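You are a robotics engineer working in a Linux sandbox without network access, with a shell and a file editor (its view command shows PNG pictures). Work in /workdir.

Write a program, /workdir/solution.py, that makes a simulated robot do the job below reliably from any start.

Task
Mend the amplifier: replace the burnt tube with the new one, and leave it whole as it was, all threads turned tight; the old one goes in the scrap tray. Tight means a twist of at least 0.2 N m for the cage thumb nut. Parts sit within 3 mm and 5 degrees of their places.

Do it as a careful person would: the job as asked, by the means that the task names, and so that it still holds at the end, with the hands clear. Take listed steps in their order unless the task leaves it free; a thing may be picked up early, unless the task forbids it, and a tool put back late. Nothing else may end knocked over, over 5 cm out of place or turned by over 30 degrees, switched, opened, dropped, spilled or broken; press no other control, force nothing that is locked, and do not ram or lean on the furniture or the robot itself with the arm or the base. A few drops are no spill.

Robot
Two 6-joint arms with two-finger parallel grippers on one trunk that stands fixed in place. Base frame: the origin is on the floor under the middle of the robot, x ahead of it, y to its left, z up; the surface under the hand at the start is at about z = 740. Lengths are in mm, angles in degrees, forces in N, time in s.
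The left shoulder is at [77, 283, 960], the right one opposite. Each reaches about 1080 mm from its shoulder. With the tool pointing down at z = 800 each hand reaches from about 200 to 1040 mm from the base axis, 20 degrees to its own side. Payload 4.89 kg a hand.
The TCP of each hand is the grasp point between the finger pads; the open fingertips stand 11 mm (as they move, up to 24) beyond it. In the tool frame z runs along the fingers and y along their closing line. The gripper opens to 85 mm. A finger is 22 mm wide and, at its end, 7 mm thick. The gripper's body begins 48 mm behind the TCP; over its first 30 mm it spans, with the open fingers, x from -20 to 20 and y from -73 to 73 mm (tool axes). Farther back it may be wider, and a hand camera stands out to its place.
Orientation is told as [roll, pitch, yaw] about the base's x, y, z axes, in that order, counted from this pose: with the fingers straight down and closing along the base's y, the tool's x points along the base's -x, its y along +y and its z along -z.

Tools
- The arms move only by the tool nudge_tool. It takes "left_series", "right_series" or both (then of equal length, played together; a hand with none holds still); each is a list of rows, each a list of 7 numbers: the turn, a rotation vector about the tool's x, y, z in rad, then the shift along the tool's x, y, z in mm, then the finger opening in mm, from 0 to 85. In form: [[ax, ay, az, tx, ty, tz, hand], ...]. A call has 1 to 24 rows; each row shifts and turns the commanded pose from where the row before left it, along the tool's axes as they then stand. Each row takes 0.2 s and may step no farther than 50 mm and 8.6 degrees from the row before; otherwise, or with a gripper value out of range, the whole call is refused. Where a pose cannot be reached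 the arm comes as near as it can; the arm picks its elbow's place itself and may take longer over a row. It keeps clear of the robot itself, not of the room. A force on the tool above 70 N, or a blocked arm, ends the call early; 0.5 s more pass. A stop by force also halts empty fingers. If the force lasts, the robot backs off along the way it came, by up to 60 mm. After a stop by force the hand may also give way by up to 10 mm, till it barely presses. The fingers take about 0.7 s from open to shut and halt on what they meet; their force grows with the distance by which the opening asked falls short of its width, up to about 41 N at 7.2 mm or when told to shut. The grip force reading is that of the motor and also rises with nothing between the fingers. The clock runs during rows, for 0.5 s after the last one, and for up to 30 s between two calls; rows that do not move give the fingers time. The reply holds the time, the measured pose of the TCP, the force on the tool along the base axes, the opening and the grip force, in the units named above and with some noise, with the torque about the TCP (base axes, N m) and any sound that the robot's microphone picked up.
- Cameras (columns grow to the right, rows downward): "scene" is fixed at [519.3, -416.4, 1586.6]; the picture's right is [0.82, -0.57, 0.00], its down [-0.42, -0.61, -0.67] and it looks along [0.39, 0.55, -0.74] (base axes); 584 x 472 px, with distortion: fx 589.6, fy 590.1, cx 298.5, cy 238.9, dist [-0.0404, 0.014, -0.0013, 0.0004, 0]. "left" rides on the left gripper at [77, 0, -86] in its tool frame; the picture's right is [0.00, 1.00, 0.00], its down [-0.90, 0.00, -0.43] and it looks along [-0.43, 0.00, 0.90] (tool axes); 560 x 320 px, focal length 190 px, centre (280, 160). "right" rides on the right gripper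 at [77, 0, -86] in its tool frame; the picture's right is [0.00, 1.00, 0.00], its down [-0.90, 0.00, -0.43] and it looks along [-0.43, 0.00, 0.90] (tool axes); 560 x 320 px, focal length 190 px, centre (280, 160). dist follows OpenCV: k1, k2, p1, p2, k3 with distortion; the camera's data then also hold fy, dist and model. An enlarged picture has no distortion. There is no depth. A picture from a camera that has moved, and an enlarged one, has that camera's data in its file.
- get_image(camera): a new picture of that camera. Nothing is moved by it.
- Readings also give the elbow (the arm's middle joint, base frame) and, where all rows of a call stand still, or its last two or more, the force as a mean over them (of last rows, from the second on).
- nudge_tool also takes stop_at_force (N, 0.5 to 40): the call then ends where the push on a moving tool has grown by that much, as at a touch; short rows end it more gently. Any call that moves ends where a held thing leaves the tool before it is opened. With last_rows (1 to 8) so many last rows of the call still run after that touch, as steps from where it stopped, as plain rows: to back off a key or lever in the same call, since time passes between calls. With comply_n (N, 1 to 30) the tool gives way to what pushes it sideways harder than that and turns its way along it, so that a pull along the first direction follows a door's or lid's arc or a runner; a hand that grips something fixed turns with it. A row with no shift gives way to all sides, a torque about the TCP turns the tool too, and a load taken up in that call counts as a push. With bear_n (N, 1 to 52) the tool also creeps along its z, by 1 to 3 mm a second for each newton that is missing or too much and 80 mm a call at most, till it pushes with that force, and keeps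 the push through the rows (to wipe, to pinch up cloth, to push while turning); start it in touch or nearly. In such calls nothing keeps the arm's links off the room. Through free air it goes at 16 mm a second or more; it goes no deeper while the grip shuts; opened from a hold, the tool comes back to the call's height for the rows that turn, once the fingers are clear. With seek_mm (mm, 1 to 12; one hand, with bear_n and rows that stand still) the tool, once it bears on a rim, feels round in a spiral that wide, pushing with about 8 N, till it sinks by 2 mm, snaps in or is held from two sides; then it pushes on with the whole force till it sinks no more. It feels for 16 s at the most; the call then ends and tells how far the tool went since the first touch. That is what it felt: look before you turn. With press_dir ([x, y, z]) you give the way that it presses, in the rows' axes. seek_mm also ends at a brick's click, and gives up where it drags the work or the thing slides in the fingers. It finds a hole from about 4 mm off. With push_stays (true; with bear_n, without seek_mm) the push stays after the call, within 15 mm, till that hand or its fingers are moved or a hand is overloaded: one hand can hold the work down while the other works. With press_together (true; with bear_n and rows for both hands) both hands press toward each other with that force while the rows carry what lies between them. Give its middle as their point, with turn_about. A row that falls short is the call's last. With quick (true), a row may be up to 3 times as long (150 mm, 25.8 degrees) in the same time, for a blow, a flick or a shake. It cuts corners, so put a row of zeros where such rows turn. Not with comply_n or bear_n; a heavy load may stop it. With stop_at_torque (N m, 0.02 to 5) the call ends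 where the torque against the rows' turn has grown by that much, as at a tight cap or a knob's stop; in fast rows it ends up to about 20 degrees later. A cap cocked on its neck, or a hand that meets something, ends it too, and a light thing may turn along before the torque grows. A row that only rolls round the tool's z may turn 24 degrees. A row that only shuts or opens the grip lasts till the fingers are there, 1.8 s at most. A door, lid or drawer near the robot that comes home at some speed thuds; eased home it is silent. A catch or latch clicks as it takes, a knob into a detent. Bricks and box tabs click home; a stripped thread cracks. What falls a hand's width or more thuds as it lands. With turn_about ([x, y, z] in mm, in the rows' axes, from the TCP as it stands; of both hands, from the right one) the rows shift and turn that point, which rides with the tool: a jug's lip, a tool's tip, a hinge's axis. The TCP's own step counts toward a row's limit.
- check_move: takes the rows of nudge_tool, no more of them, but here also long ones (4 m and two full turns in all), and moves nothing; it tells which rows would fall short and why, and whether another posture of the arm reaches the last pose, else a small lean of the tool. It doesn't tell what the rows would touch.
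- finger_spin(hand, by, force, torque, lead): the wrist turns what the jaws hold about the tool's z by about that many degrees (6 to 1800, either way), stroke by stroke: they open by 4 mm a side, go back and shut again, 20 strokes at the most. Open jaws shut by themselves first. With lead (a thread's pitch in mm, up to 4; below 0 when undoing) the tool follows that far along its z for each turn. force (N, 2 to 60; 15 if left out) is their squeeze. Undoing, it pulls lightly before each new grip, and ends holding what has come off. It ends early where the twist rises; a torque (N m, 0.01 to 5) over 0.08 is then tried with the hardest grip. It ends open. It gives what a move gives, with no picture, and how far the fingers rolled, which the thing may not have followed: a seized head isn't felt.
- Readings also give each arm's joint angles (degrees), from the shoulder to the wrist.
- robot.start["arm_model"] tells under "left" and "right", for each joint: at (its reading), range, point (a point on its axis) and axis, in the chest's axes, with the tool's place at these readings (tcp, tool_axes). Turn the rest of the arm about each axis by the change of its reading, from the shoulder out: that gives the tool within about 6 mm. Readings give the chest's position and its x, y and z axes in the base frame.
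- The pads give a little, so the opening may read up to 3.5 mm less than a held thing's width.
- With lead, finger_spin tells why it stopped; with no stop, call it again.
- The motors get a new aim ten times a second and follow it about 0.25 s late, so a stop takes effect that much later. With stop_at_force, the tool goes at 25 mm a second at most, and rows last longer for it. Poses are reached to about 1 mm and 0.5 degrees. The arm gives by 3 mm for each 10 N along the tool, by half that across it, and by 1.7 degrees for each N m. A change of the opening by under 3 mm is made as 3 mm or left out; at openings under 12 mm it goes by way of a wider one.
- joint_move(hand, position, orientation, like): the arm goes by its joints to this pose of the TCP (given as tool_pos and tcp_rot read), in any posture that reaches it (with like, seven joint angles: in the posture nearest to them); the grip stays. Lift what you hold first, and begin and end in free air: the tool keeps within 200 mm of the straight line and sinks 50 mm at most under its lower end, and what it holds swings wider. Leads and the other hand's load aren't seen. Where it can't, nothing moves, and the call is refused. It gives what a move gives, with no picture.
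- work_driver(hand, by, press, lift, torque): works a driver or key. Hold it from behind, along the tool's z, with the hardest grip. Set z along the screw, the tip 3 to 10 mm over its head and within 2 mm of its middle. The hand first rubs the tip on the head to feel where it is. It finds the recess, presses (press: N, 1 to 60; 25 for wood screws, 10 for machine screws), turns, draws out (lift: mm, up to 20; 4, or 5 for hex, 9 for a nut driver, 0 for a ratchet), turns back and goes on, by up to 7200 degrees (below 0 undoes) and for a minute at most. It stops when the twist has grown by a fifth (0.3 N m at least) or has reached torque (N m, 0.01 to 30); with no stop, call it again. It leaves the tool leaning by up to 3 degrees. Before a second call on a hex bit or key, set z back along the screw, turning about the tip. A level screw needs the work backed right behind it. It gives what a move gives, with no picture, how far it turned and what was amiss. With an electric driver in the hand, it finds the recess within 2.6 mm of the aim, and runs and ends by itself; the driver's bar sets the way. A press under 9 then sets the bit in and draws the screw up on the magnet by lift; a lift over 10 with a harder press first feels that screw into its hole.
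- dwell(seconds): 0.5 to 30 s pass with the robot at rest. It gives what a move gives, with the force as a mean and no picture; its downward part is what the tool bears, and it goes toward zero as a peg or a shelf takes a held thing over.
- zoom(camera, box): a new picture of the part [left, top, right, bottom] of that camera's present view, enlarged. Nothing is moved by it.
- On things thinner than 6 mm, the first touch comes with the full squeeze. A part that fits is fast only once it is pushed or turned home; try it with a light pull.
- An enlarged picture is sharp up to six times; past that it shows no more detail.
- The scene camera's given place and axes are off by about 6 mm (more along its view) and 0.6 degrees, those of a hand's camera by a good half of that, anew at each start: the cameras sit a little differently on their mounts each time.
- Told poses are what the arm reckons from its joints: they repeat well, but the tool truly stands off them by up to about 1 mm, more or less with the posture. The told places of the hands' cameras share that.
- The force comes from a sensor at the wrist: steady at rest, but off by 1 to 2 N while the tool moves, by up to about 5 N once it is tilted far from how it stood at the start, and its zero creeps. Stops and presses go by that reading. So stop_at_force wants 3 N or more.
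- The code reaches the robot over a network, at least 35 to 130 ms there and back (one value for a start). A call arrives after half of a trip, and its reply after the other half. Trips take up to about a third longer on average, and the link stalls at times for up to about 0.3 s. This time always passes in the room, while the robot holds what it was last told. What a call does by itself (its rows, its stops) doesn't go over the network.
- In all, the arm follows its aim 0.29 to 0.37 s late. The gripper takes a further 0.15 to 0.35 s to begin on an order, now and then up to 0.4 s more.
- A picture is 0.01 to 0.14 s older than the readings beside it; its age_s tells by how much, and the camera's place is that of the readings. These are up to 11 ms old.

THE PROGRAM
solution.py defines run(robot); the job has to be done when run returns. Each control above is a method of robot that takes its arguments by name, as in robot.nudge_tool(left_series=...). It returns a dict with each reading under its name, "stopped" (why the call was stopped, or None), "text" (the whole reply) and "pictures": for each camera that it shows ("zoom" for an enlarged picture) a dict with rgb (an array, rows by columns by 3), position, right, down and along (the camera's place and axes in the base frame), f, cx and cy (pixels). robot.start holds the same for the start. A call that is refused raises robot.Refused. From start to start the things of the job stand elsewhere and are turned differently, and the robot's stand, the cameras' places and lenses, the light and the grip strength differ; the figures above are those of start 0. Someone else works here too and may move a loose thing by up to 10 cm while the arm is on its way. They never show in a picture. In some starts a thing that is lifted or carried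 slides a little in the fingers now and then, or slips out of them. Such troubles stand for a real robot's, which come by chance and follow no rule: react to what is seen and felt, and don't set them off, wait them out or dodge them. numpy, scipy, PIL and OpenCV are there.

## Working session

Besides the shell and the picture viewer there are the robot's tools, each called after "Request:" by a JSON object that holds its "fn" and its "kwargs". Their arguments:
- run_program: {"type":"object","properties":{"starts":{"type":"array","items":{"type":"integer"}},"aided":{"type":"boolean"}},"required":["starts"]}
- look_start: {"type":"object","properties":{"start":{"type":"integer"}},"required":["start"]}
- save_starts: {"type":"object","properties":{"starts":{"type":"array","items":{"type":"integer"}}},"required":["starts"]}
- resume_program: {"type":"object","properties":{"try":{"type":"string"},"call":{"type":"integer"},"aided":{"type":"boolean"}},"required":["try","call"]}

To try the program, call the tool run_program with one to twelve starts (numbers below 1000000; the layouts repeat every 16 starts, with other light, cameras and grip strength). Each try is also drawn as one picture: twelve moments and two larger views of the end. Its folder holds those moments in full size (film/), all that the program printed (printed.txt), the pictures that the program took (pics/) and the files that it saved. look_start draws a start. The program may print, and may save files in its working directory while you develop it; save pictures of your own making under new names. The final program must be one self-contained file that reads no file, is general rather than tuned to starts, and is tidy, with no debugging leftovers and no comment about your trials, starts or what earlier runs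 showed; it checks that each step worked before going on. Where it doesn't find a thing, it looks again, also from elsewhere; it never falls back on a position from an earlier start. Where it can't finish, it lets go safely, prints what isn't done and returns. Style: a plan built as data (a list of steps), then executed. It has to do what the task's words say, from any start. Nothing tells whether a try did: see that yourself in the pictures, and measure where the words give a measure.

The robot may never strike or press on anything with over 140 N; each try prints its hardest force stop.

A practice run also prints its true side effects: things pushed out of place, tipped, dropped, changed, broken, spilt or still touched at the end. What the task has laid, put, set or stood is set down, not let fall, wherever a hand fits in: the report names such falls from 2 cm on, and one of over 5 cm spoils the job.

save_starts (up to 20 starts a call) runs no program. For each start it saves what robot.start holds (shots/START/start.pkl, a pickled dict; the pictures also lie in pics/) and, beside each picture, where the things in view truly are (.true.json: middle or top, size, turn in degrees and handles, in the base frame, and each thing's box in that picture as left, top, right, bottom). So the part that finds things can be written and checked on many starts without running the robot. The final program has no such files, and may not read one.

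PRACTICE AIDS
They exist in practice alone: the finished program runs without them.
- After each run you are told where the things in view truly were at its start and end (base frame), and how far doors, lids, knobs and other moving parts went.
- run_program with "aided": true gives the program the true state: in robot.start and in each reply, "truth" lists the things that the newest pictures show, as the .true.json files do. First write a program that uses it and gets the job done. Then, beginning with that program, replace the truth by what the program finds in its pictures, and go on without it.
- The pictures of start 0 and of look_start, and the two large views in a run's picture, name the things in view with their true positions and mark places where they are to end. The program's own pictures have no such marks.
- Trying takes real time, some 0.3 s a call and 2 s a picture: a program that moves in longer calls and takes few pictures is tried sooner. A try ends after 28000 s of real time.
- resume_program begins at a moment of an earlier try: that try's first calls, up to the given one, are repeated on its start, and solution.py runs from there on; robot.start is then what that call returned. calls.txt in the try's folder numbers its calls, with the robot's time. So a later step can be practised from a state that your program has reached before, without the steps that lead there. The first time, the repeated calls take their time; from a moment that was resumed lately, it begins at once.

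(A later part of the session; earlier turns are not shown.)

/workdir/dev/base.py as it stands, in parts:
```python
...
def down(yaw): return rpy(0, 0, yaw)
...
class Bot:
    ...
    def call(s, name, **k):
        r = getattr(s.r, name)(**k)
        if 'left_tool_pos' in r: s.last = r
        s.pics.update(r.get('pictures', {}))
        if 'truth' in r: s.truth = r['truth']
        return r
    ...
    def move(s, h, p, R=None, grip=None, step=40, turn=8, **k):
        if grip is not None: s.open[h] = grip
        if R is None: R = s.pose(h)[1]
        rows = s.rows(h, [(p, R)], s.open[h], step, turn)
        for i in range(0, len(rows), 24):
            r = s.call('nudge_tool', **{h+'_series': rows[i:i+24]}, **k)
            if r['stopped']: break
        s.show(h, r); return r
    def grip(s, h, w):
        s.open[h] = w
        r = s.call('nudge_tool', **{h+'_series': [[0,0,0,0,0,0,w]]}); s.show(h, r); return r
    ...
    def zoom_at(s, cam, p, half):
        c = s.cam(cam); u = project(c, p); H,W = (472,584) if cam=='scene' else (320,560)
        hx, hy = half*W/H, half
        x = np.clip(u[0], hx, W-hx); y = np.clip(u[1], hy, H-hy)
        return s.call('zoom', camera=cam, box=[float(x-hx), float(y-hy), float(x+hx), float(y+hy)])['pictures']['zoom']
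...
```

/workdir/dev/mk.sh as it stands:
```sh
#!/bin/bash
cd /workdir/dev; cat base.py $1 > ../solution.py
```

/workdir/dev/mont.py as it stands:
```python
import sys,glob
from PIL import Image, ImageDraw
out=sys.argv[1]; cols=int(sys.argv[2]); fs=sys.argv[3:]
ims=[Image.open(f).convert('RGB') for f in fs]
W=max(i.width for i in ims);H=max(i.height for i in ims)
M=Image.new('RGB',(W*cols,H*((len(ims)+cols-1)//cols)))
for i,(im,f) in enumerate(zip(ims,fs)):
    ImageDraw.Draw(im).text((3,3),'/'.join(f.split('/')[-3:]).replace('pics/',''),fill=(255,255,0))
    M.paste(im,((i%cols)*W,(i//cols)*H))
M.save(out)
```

View /workdir/pics/m.png

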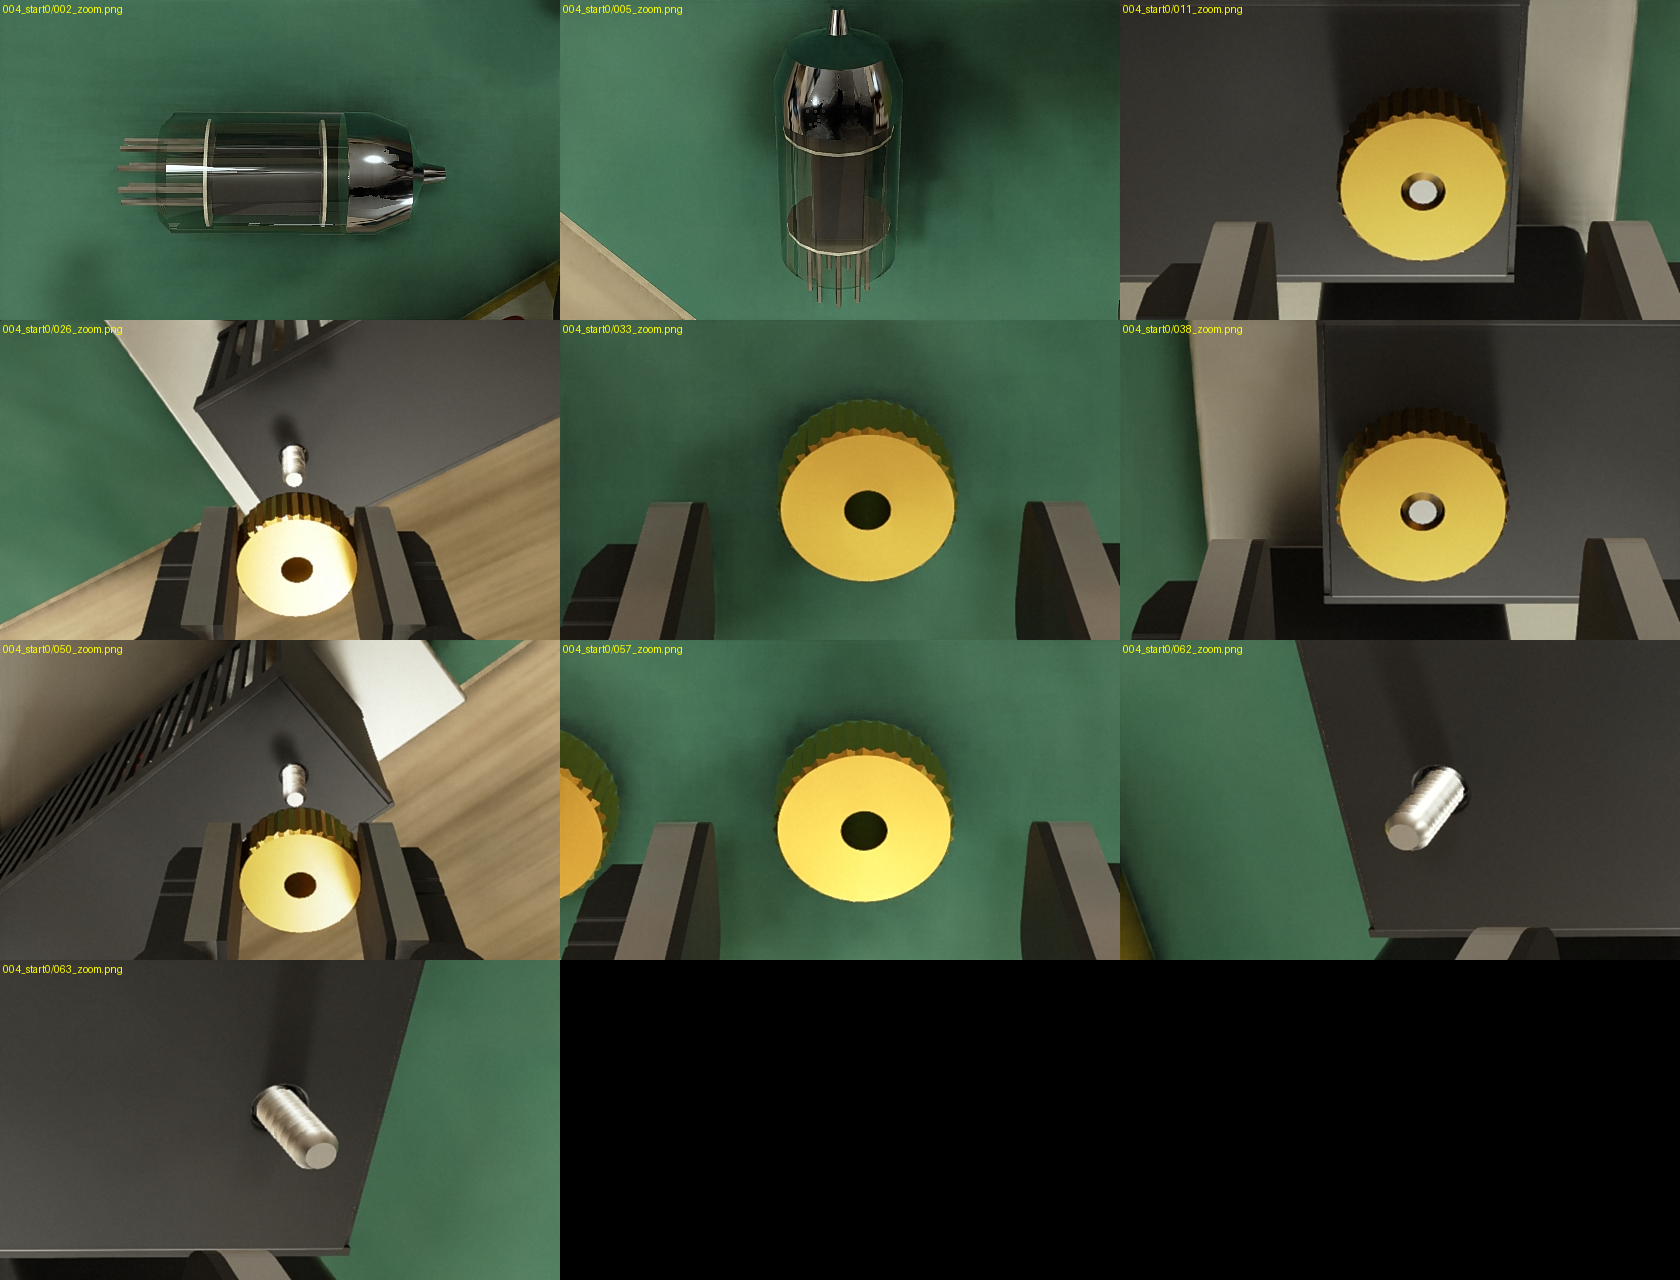

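```bash
cd /workdir/dev; cat >> base.py <<'E'
def tr(b,name,cam='left'):
    b.call('get_image',camera=cam)
    print([(t['name'],t['centre'],t['yaw'],t['tilt'],t['size']) for t in b.truth if any(n in t['name'] for n in name.split('|')) and 'centre' in t])
E
cat > e3.py <<'E'
def run(robot):
    b = Bot(robot)
    b.move('left', [870,140,930], down(90), grip=75)
    b.move('left', [870,140,868], down(90))
    b.grip('left',0)
    tr(b,'cage')
    b.move('left', [870,140,880], down(90), step=3)
    b.move('left', [870,140,975], down(90), step=10)
    tr(b,'cage')
    b.call('get_image',camera='scene')
    b.move('left', [700,330,975], down(90))
    b.move('left', [700,330,820], down(90))
    b.move('left', [700,330,790], down(90),stop_at_force=4)
    b.grip('left',75)
    b.move('left', [700,330,870], down(90))
    tr(b,'cage')
    b.move('left', [700,330,950], down(90))
    b.move('left', [870,140,950], down(0))
    tr(b,'tube|can')
    b.zoom_at('left',[870,140,830],50)
    b.zoom_at('scene',[870,140,830],45)
    b.move('left', [870,140,910], down(90),grip=50)
    b.zoom_at('left',[870,140,830],50)
    b.move('left', [870,140,860], down(90))
    b.grip('left',0)
    b.move('left', [870,140,875], down(90),step=2,stop_at_force=30)
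    tr(b,'tube|can')
E
./mk.sh e3.py
```

```text
(no output)
```

Request:
{"fn": "resume_program", "kwargs": {"try": "004_start0", "call": 53, "aided": true}}

```text
start 0: the program ran to its end; ended at 502 s after 25 calls; force stops 0; side effects: amp can is still touched; picture: runs/005_start0/film.png
truly, at the start (base frame, mm): black tube cage middle [870.0, 140.0, 836.0], turned -90.0 degrees; new tube middle [857.0, -137.0, 762.0], turned -41.0 degrees; red screening can middle [870.0, 140.0, 833.0], turned -90.0 degrees; cage thumb nut middle [870.0, 214.0, 879.0], turned -90.0 degrees; cage thumb nut middle [870.0, 66.0, 879.0], turned -90.0 degrees; amp scrap top [960.0, -150.0, 755.0], turned -90.0 degrees
truly, at the end (base frame, mm): black tube cage middle [700.0, 330.0, 776.0], turned -90.0 degrees; new tube middle [858.0, -138.0, 762.0], turned -41.0 degrees; red screening can middle [870.0, 141.0, 848.0], turned -90.0 degrees; cage thumb nut middle [850.0, 320.0, 757.0], turned 90.0 degrees; cage thumb nut middle [850.0, 370.0, 757.0], turned -89.0 degrees; burnt tube middle [870.0, 140.0, 829.0], turned -90.0 degrees; amp scrap top [960.0, -150.0, 755.0], turned -90.0 degrees; amplifier chassis middle [895.0, 140.0, 818.0], turned -90.0 degrees; amplifier repair board middle [940.0, 140.0, 751.0], turned -90.0 degrees; tube amplifier leaflet middle [1193.0, 136.0, 873.0], turned -89.0 degrees; scrap tray middle [960.0, -150.0, 765.0], turned -90.0 degrees
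1, -1.9] T [0.02, 0.01, 0.01] w 52.0 g 40.2  []
479.9 left [870.1, 139.6, 975.0] [0.2, -0.2, 90.2] F [0.1, -0.2, -1.9] T [0.03, 0.02, -0.01] w 52.0 g 40.4  []
[('black tube cage', [870.0, 139.0, 944.0], -90.0, 0, [180.0, 52.0, 73.0]), ('cage thumb nut', [850.0, 320.0, 757.0], 90.0, 0, [26.0, 26.0, 13.0]), ('cage thumb nut', [850.0, 370.0, 757.0], -89.0, 0, [26.0, 26.0, 13.0])]
482.2 left [700.3, 331.1, 974.1] [-0.2, 0.2, 89.7] F [0.2, -0.2, -1.8] T [0.04, 0.02, 0.01] w 52.0 g 40.0  []
483.7 left [700.6, 329.3, 820.5] [-0.2, -0.2, 90.2] F [0.2, -0.4, -1.3] T [0.07, 0.03, 0.03] w 52.0 g 40.1  []
485.2 left [700.0, 330.2, 807.2] [-0.1, -0.1, 90.2] F [0.3, -0.3, -0.9] T [-0.08, 0.08, 0.01] w 52.0 g 40.2 stopped in row 1 (left hand): the force on the tool changed by as much []
486.8 left [700.0, 330.2, 807.3] [-0.1, -0.1, 90.2] F [0.2, -0.2, 0.5] T [0.03, 0.06, 0.04] w 75.2 g 0.0  []
487.9 left [699.9, 330.2, 869.7] [0.1, 0.3, 89.7] F [-0.3, -0.7, -0.1] T [0.09, -0.04, 0.02] w 75.2 g 0.1  []
[('black tube cage', [700.0, 330.0, 776.0], -90.0, 0, [180.0, 52.0, 73.0]), ('cage thumb nut', [850.0, 320.0, 757.0], 90.0, 0, [26.0, 26.0, 13.0]), ('cage thumb nut', [850.0, 370.0, 757.0], -89.0, 0, [26.0, 26.0, 13.0])]
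489.3 left [700.1, 329.6, 951.0] [0.1, -0.2, 90.0] F [0.1, -0.2, -0.1] T [0.05, 0.03, 0.0] w 75.2 g 0.0  []
492.4 left [870.5, 140.1, 950.7] [0.3, 0.1, -0.1] F [0.0, 0.1, 0.5] T [-0.04, 0.02, 0.02] w 75.2 g 0.0  []
[('black tube cage', [700.0, 330.0, 776.0], -90.0, 0, [180.0, 52.0, 73.0]), ('new tube', [858.0, -138.0, 762.0], -41.0, 90, [22.0, 22.0, 53.0]), ('red screening can', [870.0, 140.0, 833.0], -90.0, 0, [30.0, 28.0, 62.0]), ('tube amplifier leaflet', [1193.0, 136.0, 873.0], -89.0, 0, [420.0, 193.0, 265.0])]
495.8 left [870.5, 140.4, 909.4] [0.1, 0.2, 90.1] F [-0.3, -0.3, 0.6] T [0.03, -0.03, 0.03] w 50.4 g 0.0  []
496.9 left [870.6, 139.2, 859.8] [0.0, 0.2, 90.0] F [0.1, -0.8, 0.5] T [0.11, 0.02, 0.04] w 50.4 g 0.0  []
499.1 left [870.3, 139.3, 859.5] [0.1, 0.2, 90.0] F [-1.7, -0.2, 0.8] T [0.02, 0.04, 0.03] w 28.1 g 40.8  []
501.5 left [870.2, 140.5, 874.7] [-0.2, -0.1, 90.0] F [-0.3, 0.1, -0.1] T [-0.04, -0.04, 0.01] w 28.1 g 41.0  ['heard: pop']
[('black tube cage', [700.0, 330.0, 776.0], -90.0, 0, [180.0, 52.0, 73.0]), ('new tube', [858.0, -138.0, 762.0], -41.0, 90, [22.0, 22.0, 53.0]), ('red screening can', [870.0, 141.0, 848.0], -90.0, 0, [30.0, 28.0, 62.0]), ('tube amplifier leaflet', [1193.0, 136.0, 873.0], -89.0, 0, [420.0, 193.0, 265.0])]
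```

```bash
cd /workdir; d=$(ls -d runs/* | tail -1); echo $d; cut -c1-420 $d/printed.txt; python3 dev/mont.py pics/m.png 3 $(ls $d/pics/*.png | tail -9)
```

```text
runs/005_start0
472.0 left [869.8, 139.7, 930.5] [-0.1, 0.0, 90.0] F [-0.3, -0.1, 0.3] T [0.02, -0.03, 0.01] w 75.2 g 0.0  []
473.2 left [869.7, 140.6, 867.5] [0.0, 0.0, 89.9] F [0.0, -0.3, 0.1] T [0.02, -0.01, 0.03] w 75.2 g 0.0  []
475.4 left [869.6, 140.4, 867.6] [-0.1, 0.1, 89.9] F [0.4, -0.5, 0.2] T [0.07, 0.04, 0.02] w 52.0 g 41.0  []
[('black tube cage', [870.0, 140.0, 836.0], -90.0, 0, [180.0, 52.0, 73.0]), ('cage thumb nut', [850.0, 320.0, 757.0], 90.0, 0, [26.0, 26.0, 13.0]), ('cage thumb nut', [850.0, 370.0, 757.0], -89.0, 0, [26.0, 26.0, 13.0])]
477.2 left [870.4, 140.0, 880.1] [0.2, -0.2, 90.2] F [0.0, -0.1, -1.9] T [0.02, 0.01, 0.01] w 52.0 g 40.2  []
479.9 left [870.1, 139.6, 975.0] [0.2, -0.2, 90.2] F [0.1, -0.2, -1.9] T [0.03, 0.02, -0.01] w 52.0 g 40.4  []
[('black tube cage', [870.0, 139.0, 944.0], -90.0, 0, [180.0, 52.0, 73.0]), ('cage thumb nut', [850.0, 320.0, 757.0], 90.0, 0, [26.0, 26.0, 13.0]), ('cage thumb nut', [850.0, 370.0, 757.0], -89.0, 0, [26.0, 26.0, 13.0])]
482.2 left [700.3, 331.1, 974.1] [-0.2, 0.2, 89.7] F [0.2, -0.2, -1.8] T [0.04, 0.02, 0.01] w 52.0 g 40.0  []
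483.7 left [700.6, 329.3, 820.5] [-0.2, -0.2, 90.2] F [0.2, -0.4, -1.3] T [0.07, 0.03, 0.03] w 52.0 g 40.1  []
485.2 left [700.0, 330.2, 807.2] [-0.1, -0.1, 90.2] F [0.3, -0.3, -0.9] T [-0.08, 0.08, 0.01] w 52.0 g 40.2 stopped in row 1 (left hand): the force on the tool changed by as much []
486.8 left [700.0, 330.2, 807.3] [-0.1, -0.1, 90.2] F [0.2, -0.2, 0.5] T [0.03, 0.06, 0.04] w 75.2 g 0.0  []
487.9 left [699.9, 330.2, 869.7] [0.1, 0.3, 89.7] F [-0.3, -0.7, -0.1] T [0.09, -0.04, 0.02] w 75.2 g 0.1  []
[('black tube cage', [700.0, 330.0, 776.0], -90.0, 0, [180.0, 52.0, 73.0]), ('cage thumb nut', [850.0, 320.0, 757.0], 90.0, 0, [26.0, 26.0, 13.0]), ('cage thumb nut', [850.0, 370.0, 757.0], -89.0, 0, [26.0, 26.0, 13.0])]
489.3 left [700.1, 329.6, 951.0] [0.1, -0.2, 90.0] F [0.1, -0.2, -0.1] T [0.05, 0.03, 0.0] w 75.2 g 0.0  []
492.4 left [870.5, 140.1, 950.7] [0.3, 0.1, -0.1] F [0.0, 0.1, 0.5] T [-0.04, 0.02, 0.02] w 75.2 g 0.0  []
[('black tube cage', [700.0, 330.0, 776.0], -90.0, 0, [180.0, 52.0, 73.0]), ('new tube', [858.0, -138.0, 762.0], -41.0, 90, [22.0, 22.0, 53.0]), ('red screening can', [870.0, 140.0, 833.0], -90.0, 0, [30.0, 28.0, 62.0]), ('tube amplifier leaflet', [1193.0, 136.0, 873.0], -89.0, 0, [420.0, 193.0, 265.0])]
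495.8 left [870.5, 140.4, 909.4] [0.1, 0.2, 90.1] F [-0.3, -0.3, 0.6] T [0.03, -0.03, 0.03] w 50.4 g 0.0  []
496.9 left [870.6, 139.2, 859.8] [0.0, 0.2, 90.0] F [0.1, -0.8, 0.5] T [0.11, 0.02, 0.04] w 50.4 g 0.0  []
499.1 left [870.3, 139.3, 859.5] [0.1, 0.2, 90.0] F [-1.7, -0.2, 0.8] T [0.02, 0.04, 0.03] w 28.1 g 40.8  []
501.5 left [870.2, 140.5, 874.7] [-0.2, -0.1, 90.0] F [-0.3, 0.1, -0.1] T [-0.04, -0.04, 0.01] w 28.1 g 41.0  ['heard: pop']
[('black tube cage', [700.0, 330.0, 776.0], -90.0, 0, [180.0, 52.0, 73.0]), ('new tube', [858.0, -138.0, 762.0], -41.0, 90, [22.0, 22.0, 53.0]), ('red screening can', [870.0, 141.0, 848.0], -90.0, 0, [30.0, 28.0, 62.0]), ('tube amplifier leaflet', [1193.0, 136.0, 873.0], -89.0, 0, [420.0, 193.0, 265.0])]
```

View /workdir/pics/m.png

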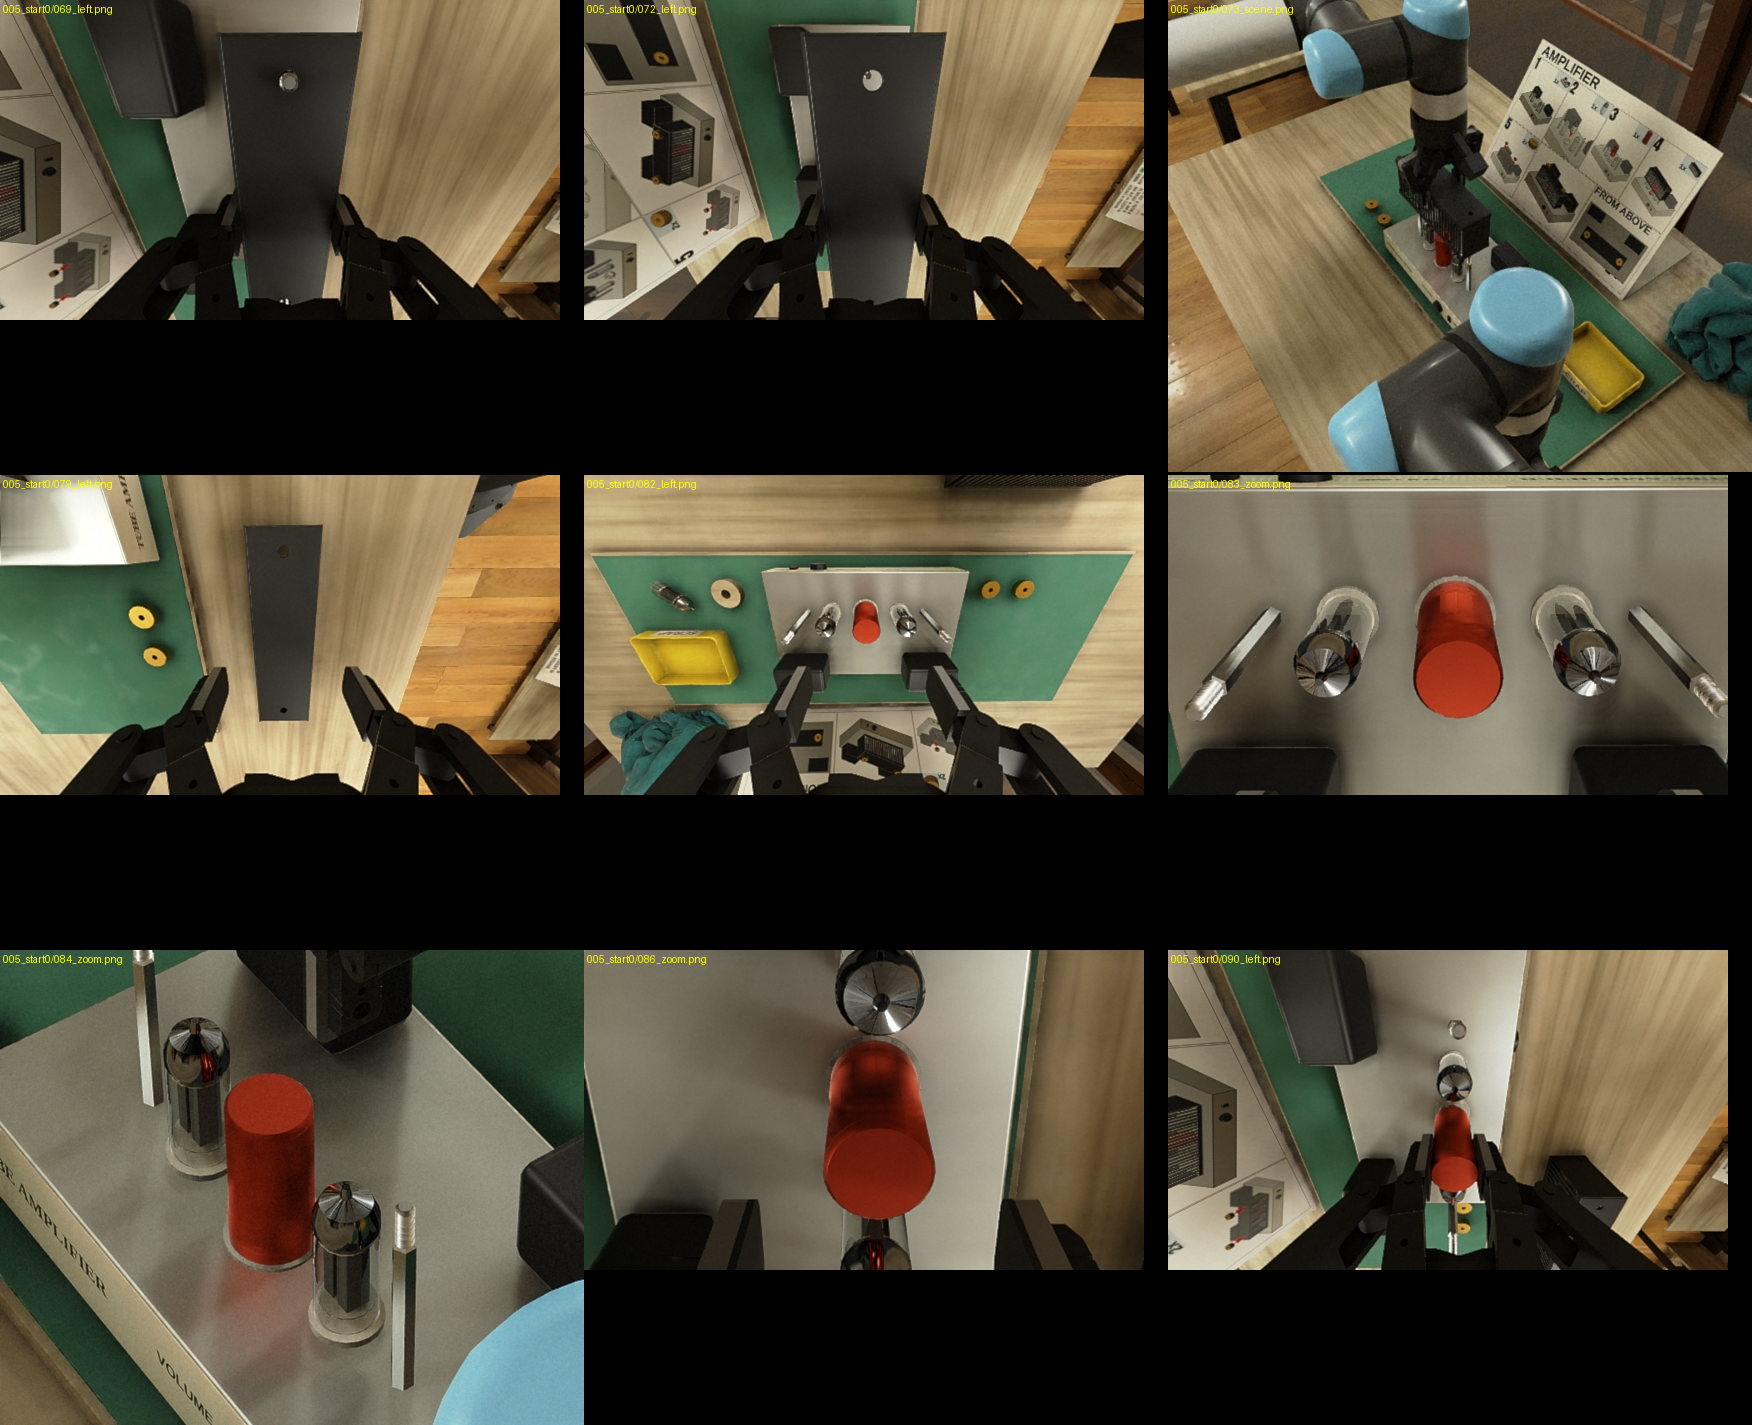

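```bash
cd /workdir/dev; tail -3 ../runs/005_start0/calls.txt; cat > e4.py <<'E'
def run(robot):
    b = Bot(robot); b.open['left']=0
    b.move('left', [870,140,930], down(90),step=10)
    b.move('left', [900,440,930], down(90))
    b.move('left', [900,440,820], down(90))
    b.move('left', [900,440,790], down(90),stop_at_force=4)
    b.grip('left',45)
    b.move('left', [900,440,860], down(90))
    b.zoom_at('left',[900,440,780],45)
    b.move('left', [900,440,860], down(0))
    b.zoom_at('left',[900,440,780],45)
    tr(b,'can')
    b.move('left', [900,440,930], down(0))
    b.move('left', [870,140,900], down(0),grip=85)
    b.zoom_at('left',[870,140,825],45)
    tr(b,'burnt')
    b.move('left', [870,140,900], down(90),grip=40)
    b.move('left', [870,140,848], down(90))
    b.grip('left',0)
    b.zoom_at('left',[870,140,830],50)
    for z in (850,852,854,856,858,860,863):
        b.move('left', [870,140,z], down(90),step=2)
    b.move('left', [870,140,930], down(90),step=10)
    tr(b,'burnt')
    b.zoom_at('left',[870,140,905],45)
    b.move('left', [870,140,930], down(0))
    b.zoom_at('left',[870,140,805],27)
    b.move('left', [930,140,900], down(0))
    b.zoom_at('left',[870,140,805],27)
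    b.zoom_at('scene',[870,140,805],40)
E
./mk.sh e4.py
```

```text
76 499.1 s nudge_tool
77 501.5 s nudge_tool
78 501.5 s get_image
```

Request:
{"fn": "resume_program", "kwargs": {"try": "005_start0", "call": 78, "aided": true}}

```text
start 0: the program crashed; ended at 539 s after 32 calls; force stops 0; side effects: amp burnt is still touched; picture: runs/006_start0/film.png
truly, at the start (base frame, mm): black tube cage middle [870.0, 140.0, 836.0], turned -90.0 degrees; new tube middle [857.0, -137.0, 762.0], turned -41.0 degrees; red screening can middle [870.0, 140.0, 833.0], turned -90.0 degrees; cage thumb nut middle [870.0, 214.0, 879.0], turned -90.0 degrees; cage thumb nut middle [870.0, 66.0, 879.0], turned -90.0 degrees; amp scrap top [960.0, -150.0, 755.0], turned -90.0 degrees
truly, at the end (base frame, mm): black tube cage middle [700.0, 330.0, 776.0], turned -90.0 degrees; new tube middle [858.0, -138.0, 762.0], turned -41.0 degrees; red screening can middle [895.0, 440.0, 765.0], turned 180.0 degrees; cage thumb nut middle [850.0, 320.0, 757.0], turned 90.0 degrees; cage thumb nut middle [850.0, 370.0, 757.0], turned -89.0 degrees; burnt tube middle [923.0, 141.0, 884.0], turned 180.0 degrees; amp scrap top [960.0, -150.0, 755.0], turned -90.0 degrees; amplifier chassis middle [895.0, 140.0, 818.0], turned -90.0 degrees; amplifier repair board middle [940.0, 140.0, 751.0], turned -90.0 degrees; tube amplifier leaflet middle [1193.0, 136.0, 873.0], turned -89.0 degrees; scrap tray middle [960.0, -150.0, 765.0], turned -90.0 degrees
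red screening can', [895.0, 440.0, 765.0], 180.0, 90, [30.0, 28.0, 62.0])]
516.0 left [900.3, 440.0, 930.6] [0.2, -0.3, 0.1] F [-0.2, -0.1, 0.1] T [0.0, -0.01, -0.01] w 45.2 g 0.0  []
518.3 left [868.6, 140.4, 899.0] [0.3, 0.4, -0.3] F [0.4, 0.3, 0.3] T [-0.07, 0.09, 0.02] w 85.2 g 0.1  []
[('burnt tube', [870.0, 140.0, 829.0], -90.0, 0, [22.0, 22.0, 53.0])]
521.6 left [869.9, 140.5, 900.5] [0.0, 0.2, 90.2] F [-0.1, -0.2, 0.0] T [0.0, -0.01, 0.0] w 40.0 g 0.1  []
522.7 left [869.5, 139.5, 848.4] [0.0, 0.2, 90.1] F [0.3, -0.6, 0.4] T [0.07, 0.06, 0.01] w 40.0 g 0.1  []
524.2 left [869.9, 139.6, 848.3] [-0.3, -0.2, 90.1] F [0.4, -0.5, 0.2] T [0.04, 0.01, 0.02] w 21.6 g 41.0  []
525.2 left [870.0, 139.6, 848.3] [-0.2, 0.0, 90.0] F [-0.2, -0.2, -2.1] T [0.21, -0.14, 0.01] w 21.6 g 40.7  []
526.5 left [870.1, 140.5, 853.5] [0.4, 0.2, 90.1] F [0.1, -0.2, 0.1] T [0.01, 0.02, 0.02] w 21.6 g 5.7  ['heard: pop']
527.5 left [870.3, 140.1, 853.9] [-0.2, 0.1, 89.6] F [-0.2, -0.2, 0.1] T [0.03, -0.01, 0.0] w 21.6 g 41.2  []
528.6 left [869.5, 139.7, 856.3] [0.2, -0.2, 90.1] F [-0.3, -0.3, 0.3] T [0.02, 0.0, 0.01] w 21.6 g 40.7  []
529.6 left [870.2, 139.6, 857.5] [-0.2, 0.1, 90.1] F [-0.1, -0.2, -0.2] T [0.02, -0.01, 0.01] w 21.6 g 40.9  []
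530.8 left [870.7, 140.5, 860.2] [0.2, -0.2, 90.1] F [-0.3, -0.2, 0.0] T [-0.01, -0.05, 0.0] w 21.6 g 41.1  []
531.9 left [869.5, 140.1, 862.8] [-0.2, 0.1, 90.1] F [0.1, -0.4, 0.1] T [0.04, 0.03, 0.02] w 21.6 g 40.8  []
534.0 left [870.2, 140.9, 930.4] [0.1, 0.2, 89.7] F [0.0, -0.5, 0.0] T [0.06, 0.01, -0.01] w 21.6 g 41.1  []
[('burnt tube', [870.0, 141.0, 911.0], -90.0, 0, [22.0, 22.0, 53.0])]
537.3 left [870.1, 139.0, 930.0] [0.0, 0.2, 0.3] F [-0.3, 0.0, 0.0] T [-0.01, 0.0, 0.0] w 21.6 g 40.7  []
538.7 left [922.2, 140.3, 903.3] [0.1, -0.2, -0.1] F [-0.1, 0.1, 0.2] T [-0.04, 0.0, 0.02] w 21.6 g 41.0  []
Traceback (most recent call last):
  File "solution.py", line 119, in run
    b.zoom_at('scene',[870,140,805],40)
    ~~~~~~~~~^^^^^^^^^^^^^^^^^^^^^^^^^^
  File "solution.py", line 78, in zoom_at
    c = s.cam(cam); u = project(c, p); H,W = (472,584) if cam=='scene' else (320,560)
  File "solution.py", line 74, in cam
    if h=='scene': return s.pics['scene']
                          ~~~~~~^^^^^^^^^
KeyError: 'scene'
```

```bash
cd /workdir; d=$(ls -d runs/* | tail -1); echo $d; cut -c1-250 $d/printed.txt; python3 dev/mont.py pics/m.png 3 $(ls $d/pics/*zoom.png | tail -8)
```

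```text
runs/006_start0
503.5 left [870.1, 139.1, 930.0] [-0.2, -0.1, 90.0] F [0.3, 0.1, -0.1] T [0.0, 0.06, -0.01] w 28.1 g 40.9  []
505.8 left [899.3, 441.1, 929.6] [0.1, 0.1, 90.1] F [0.0, -0.1, -0.2] T [-0.01, 0.02, 0.02] w 28.1 g 40.9  []
507.2 left [900.1, 439.4, 819.1] [0.0, 0.0, 90.1] F [0.3, -0.2, 0.5] T [0.02, 0.05, 0.03] w 28.1 g 40.6  []
509.0 left [900.2, 439.3, 798.7] [0.1, 0.0, 90.1] F [0.1, 0.0, 1.7] T [-0.01, 0.07, 0.03] w 28.1 g 41.0 stopped in row 1 (left hand): the force on the tool changed by as much []
510.4 left [900.2, 439.3, 798.7] [0.1, 0.1, 90.1] F [0.3, -0.1, 0.4] T [0.02, 0.05, 0.04] w 45.2 g 0.0  []
511.5 left [899.6, 440.7, 859.9] [-0.2, 0.0, 90.0] F [0.1, -0.2, 0.1] T [0.01, 0.02, 0.0] w 45.2 g 0.1  []
514.7 left [899.9, 438.9, 860.1] [-0.3, 0.0, 0.0] F [0.0, 0.1, 0.3] T [-0.02, 0.03, 0.02] w 45.2 g 0.1  []
[('red screening can', [895.0, 440.0, 765.0], 180.0, 90, [30.0, 28.0, 62.0])]
516.0 left [900.3, 440.0, 930.6] [0.2, -0.3, 0.1] F [-0.2, -0.1, 0.1] T [0.0, -0.01, -0.01] w 45.2 g 0.0  []
518.3 left [868.6, 140.4, 899.0] [0.3, 0.4, -0.3] F [0.4, 0.3, 0.3] T [-0.07, 0.09, 0.02] w 85.2 g 0.1  []
[('burnt tube', [870.0, 140.0, 829.0], -90.0, 0, [22.0, 22.0, 53.0])]
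521.6 left [869.9, 140.5, 900.5] [0.0, 0.2, 90.2] F [-0.1, -0.2, 0.0] T [0.0, -0.01, 0.0] w 40.0 g 0.1  []
522.7 left [869.5, 139.5, 848.4] [0.0, 0.2, 90.1] F [0.3, -0.6, 0.4] T [0.07, 0.06, 0.01] w 40.0 g 0.1  []
524.2 left [869.9, 139.6, 848.3] [-0.3, -0.2, 90.1] F [0.4, -0.5, 0.2] T [0.04, 0.01, 0.02] w 21.6 g 41.0  []
525.2 left [870.0, 139.6, 848.3] [-0.2, 0.0, 90.0] F [-0.2, -0.2, -2.1] T [0.21, -0.14, 0.01] w 21.6 g 40.7  []
526.5 left [870.1, 140.5, 853.5] [0.4, 0.2, 90.1] F [0.1, -0.2, 0.1] T [0.01, 0.02, 0.02] w 21.6 g 5.7  ['heard: pop']
527.5 left [870.3, 140.1, 853.9] [-0.2, 0.1, 89.6] F [-0.2, -0.2, 0.1] T [0.03, -0.01, 0.0] w 21.6 g 41.2  []
528.6 left [869.5, 139.7, 856.3] [0.2, -0.2, 90.1] F [-0.3, -0.3, 0.3] T [0.02, 0.0, 0.01] w 21.6 g 40.7  []
529.6 left [870.2, 139.6, 857.5] [-0.2, 0.1, 90.1] F [-0.1, -0.2, -0.2] T [0.02, -0.01, 0.01] w 21.6 g 40.9  []
530.8 left [870.7, 140.5, 860.2] [0.2, -0.2, 90.1] F [-0.3, -0.2, 0.0] T [-0.01, -0.05, 0.0] w 21.6 g 41.1  []
531.9 left [869.5, 140.1, 862.8] [-0.2, 0.1, 90.1] F [0.1, -0.4, 0.1] T [0.04, 0.03, 0.02] w 21.6 g 40.8  []
534.0 left [870.2, 140.9, 930.4] [0.1, 0.2, 89.7] F [0.0, -0.5, 0.0] T [0.06, 0.01, -0.01] w 21.6 g 41.1  []
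[('burnt tube', [870.0, 141.0, 911.0], -90.0, 0, [22.0, 22.0, 53.0])]
537.3 left [870.1, 139.0, 930.0] [0.0, 0.2, 0.3] F [-0.3, 0.0, 0.0] T [-0.01, 0.0, 0.0] w 21.6 g 40.7  []
538.7 left [922.2, 140.3, 903.3] [0.1, -0.2, -0.1] F [-0.1, 0.1, 0.2] T [-0.04, 0.0, 0.02] w 21.6 g 41.0  []
Traceback (most recent call last):
  File "solution.py", line 119, in run
    b.zoom_at('scene',[870,140,805],40)
    ~~~~~~~~~^^^^^^^^^^^^^^^^^^^^^^^^^^
  File "solution.py", line 78, in zoom_at
    c = s.cam(cam); u = project(c, p); H,W = (472,584) if cam=='scene' else (320,560)
  File "solution.py", line 74, in cam
    if h=='scene': return s.pics['scene']
                          ~~~~~~^^^^^^^^^
KeyError: 'scene'
```

View /workdir/pics/m.png

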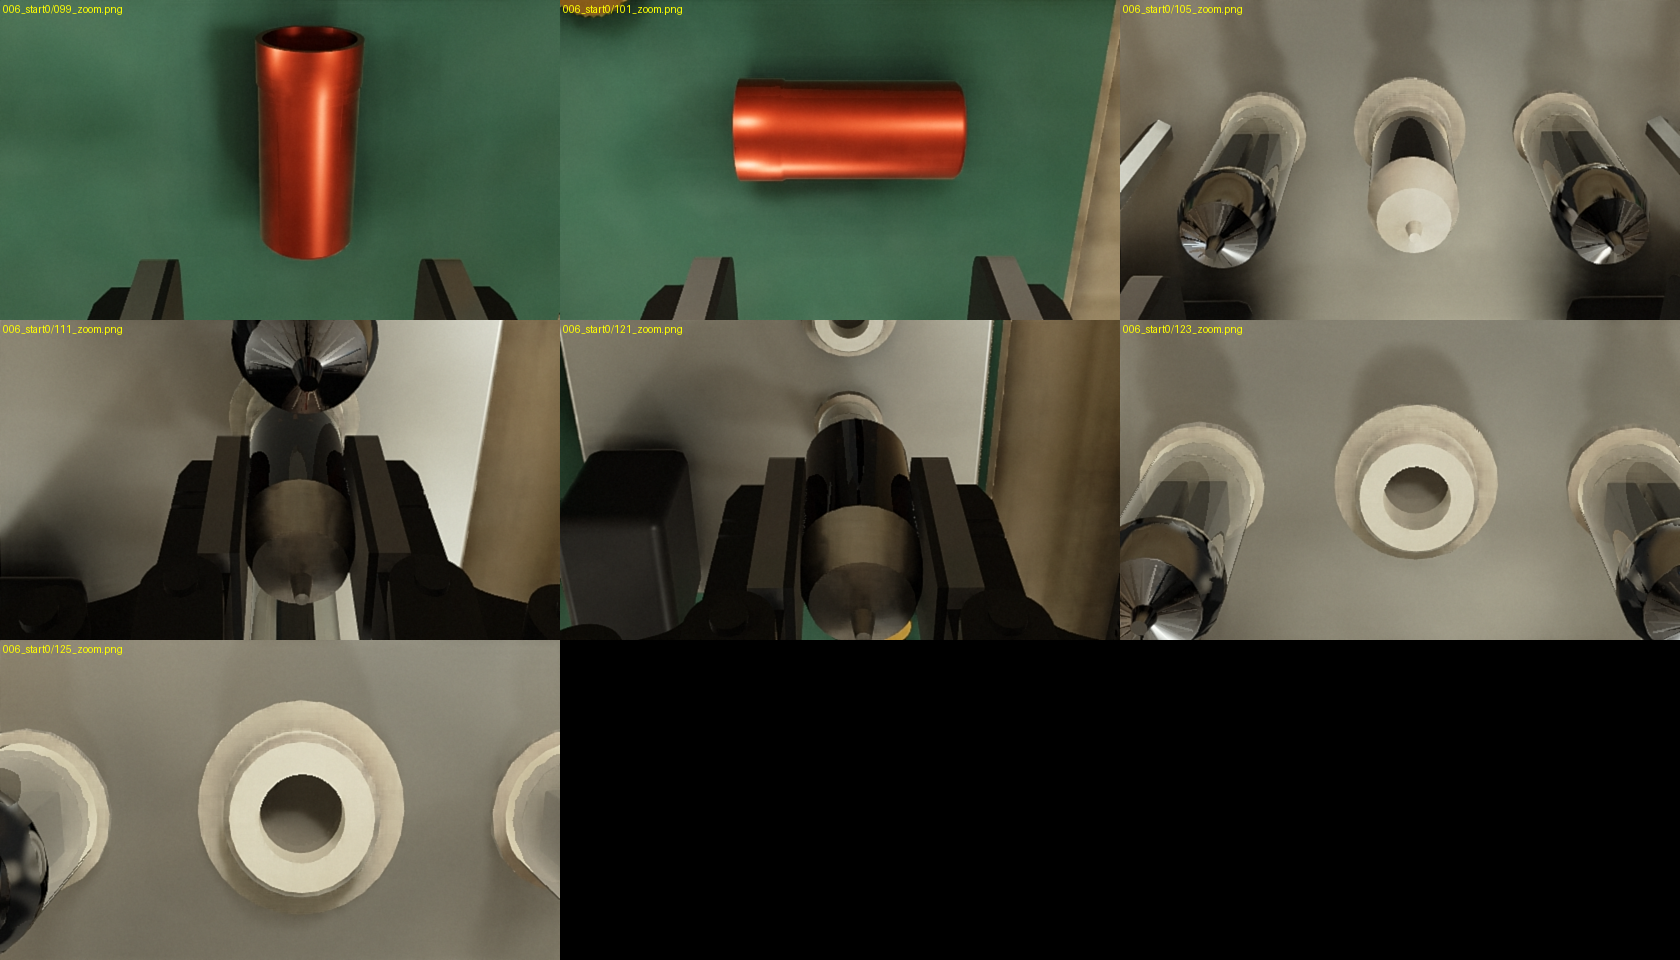

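```bash
cd /workdir; ls runs/006_start0/film runs/006_start0/pics | tr '\n' ' '; python3 dev/mont.py pics/m.png 3 $(ls runs/006_start0/film/*.png | head -6)
```

```text
runs/006_start0/film: 00_469s.png 01_469s.png 02_496s.png 03_496s.png 04_496s.png 05_496s.png 06_523s.png 07_523s.png 08_523s.png 09_523s.png 10_539s.png 11_539s.png  runs/006_start0/pics: 092_left.json 092_left.png 099_zoom.json 099_zoom.png 101_zoom.json 101_zoom.png 102_left.json 102_left.png 105_zoom.json 105_zoom.png 106_left.json 106_left.png 111_zoom.json 111_zoom.png 120_left.json 120_left.png 121_zoom.json 121_zoom.png 123_zoom.json 123_zoom.png 125_zoom.json 125_zoom.png 
```

View /workdir/runs/006_start0/film.png

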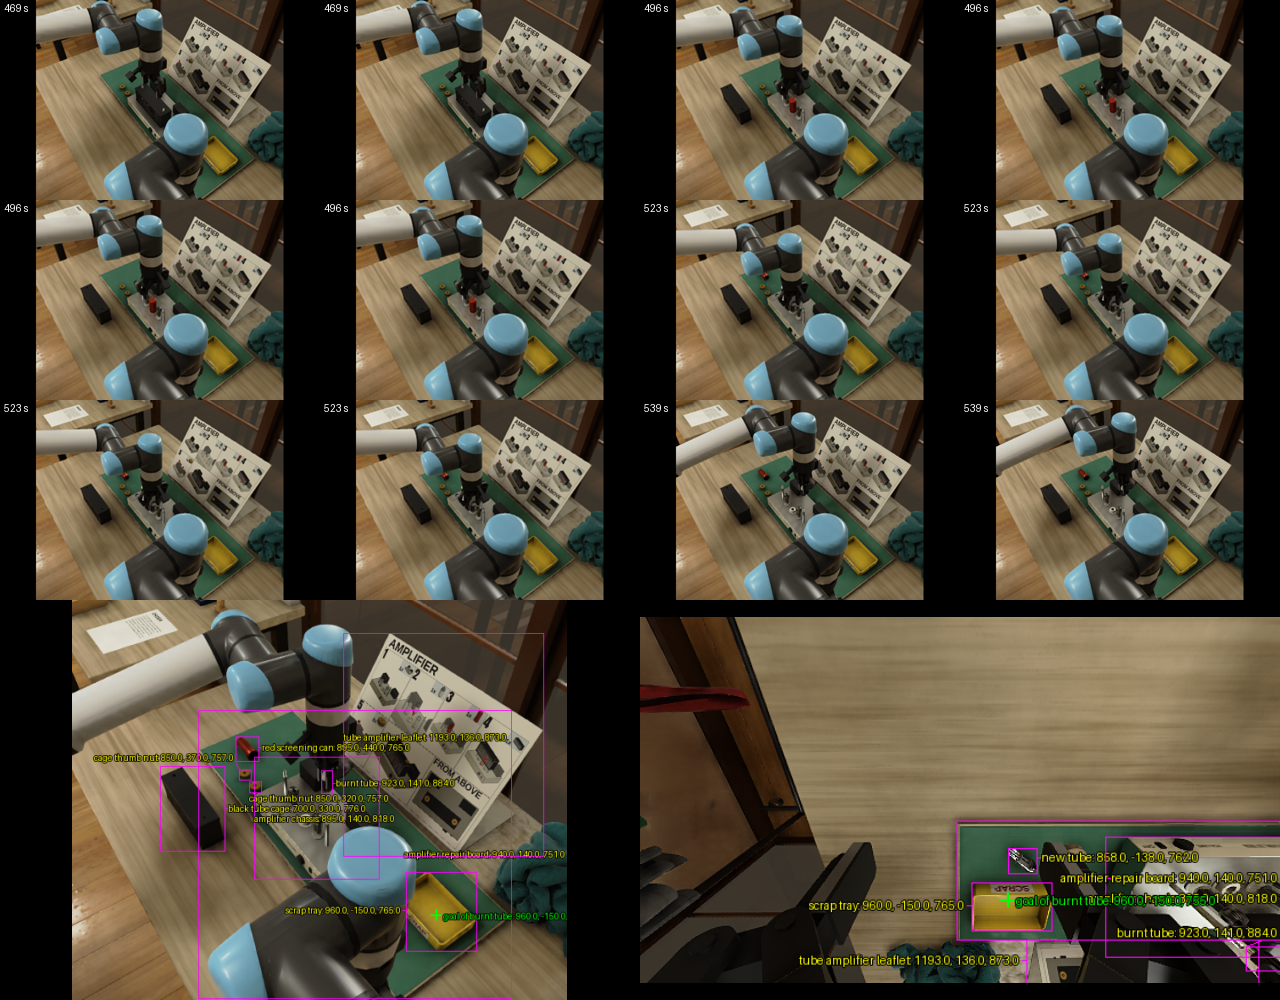

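```bash
cd /workdir/dev; cat > e5.py <<'E'
def run(robot):
    b = Bot(robot); b.open['left']=0
    b.call('get_image',camera='scene')
    b.move('left', [870,140,930], down(90),step=10)
    b.move('left', [900,440,930], down(90))
    b.move('left', [900,440,820], down(90))
    tr(b,'can')
    for z in (812,809,807,805,803,801,799):
        r=b.move('left', [900,440,z], down(90),step=2)
        tr(b,'can')
        if z in(812,805,799): b.zoom_at('scene',[900,440,775],40)
        if r['left_force'][2]>3: break
    b.zoom_at('left',[900,440,780],55)
    for w in (32,36,45):
        b.grip('left',w)
        tr(b,'can')
        b.zoom_at('scene',[900,440,775],40)
    b.move('left', [900,440,860], down(90))
    tr(b,'can')
    b.zoom_at('left',[900,440,780],45)
E
./mk.sh e5.py
```

```text
(no output)
```

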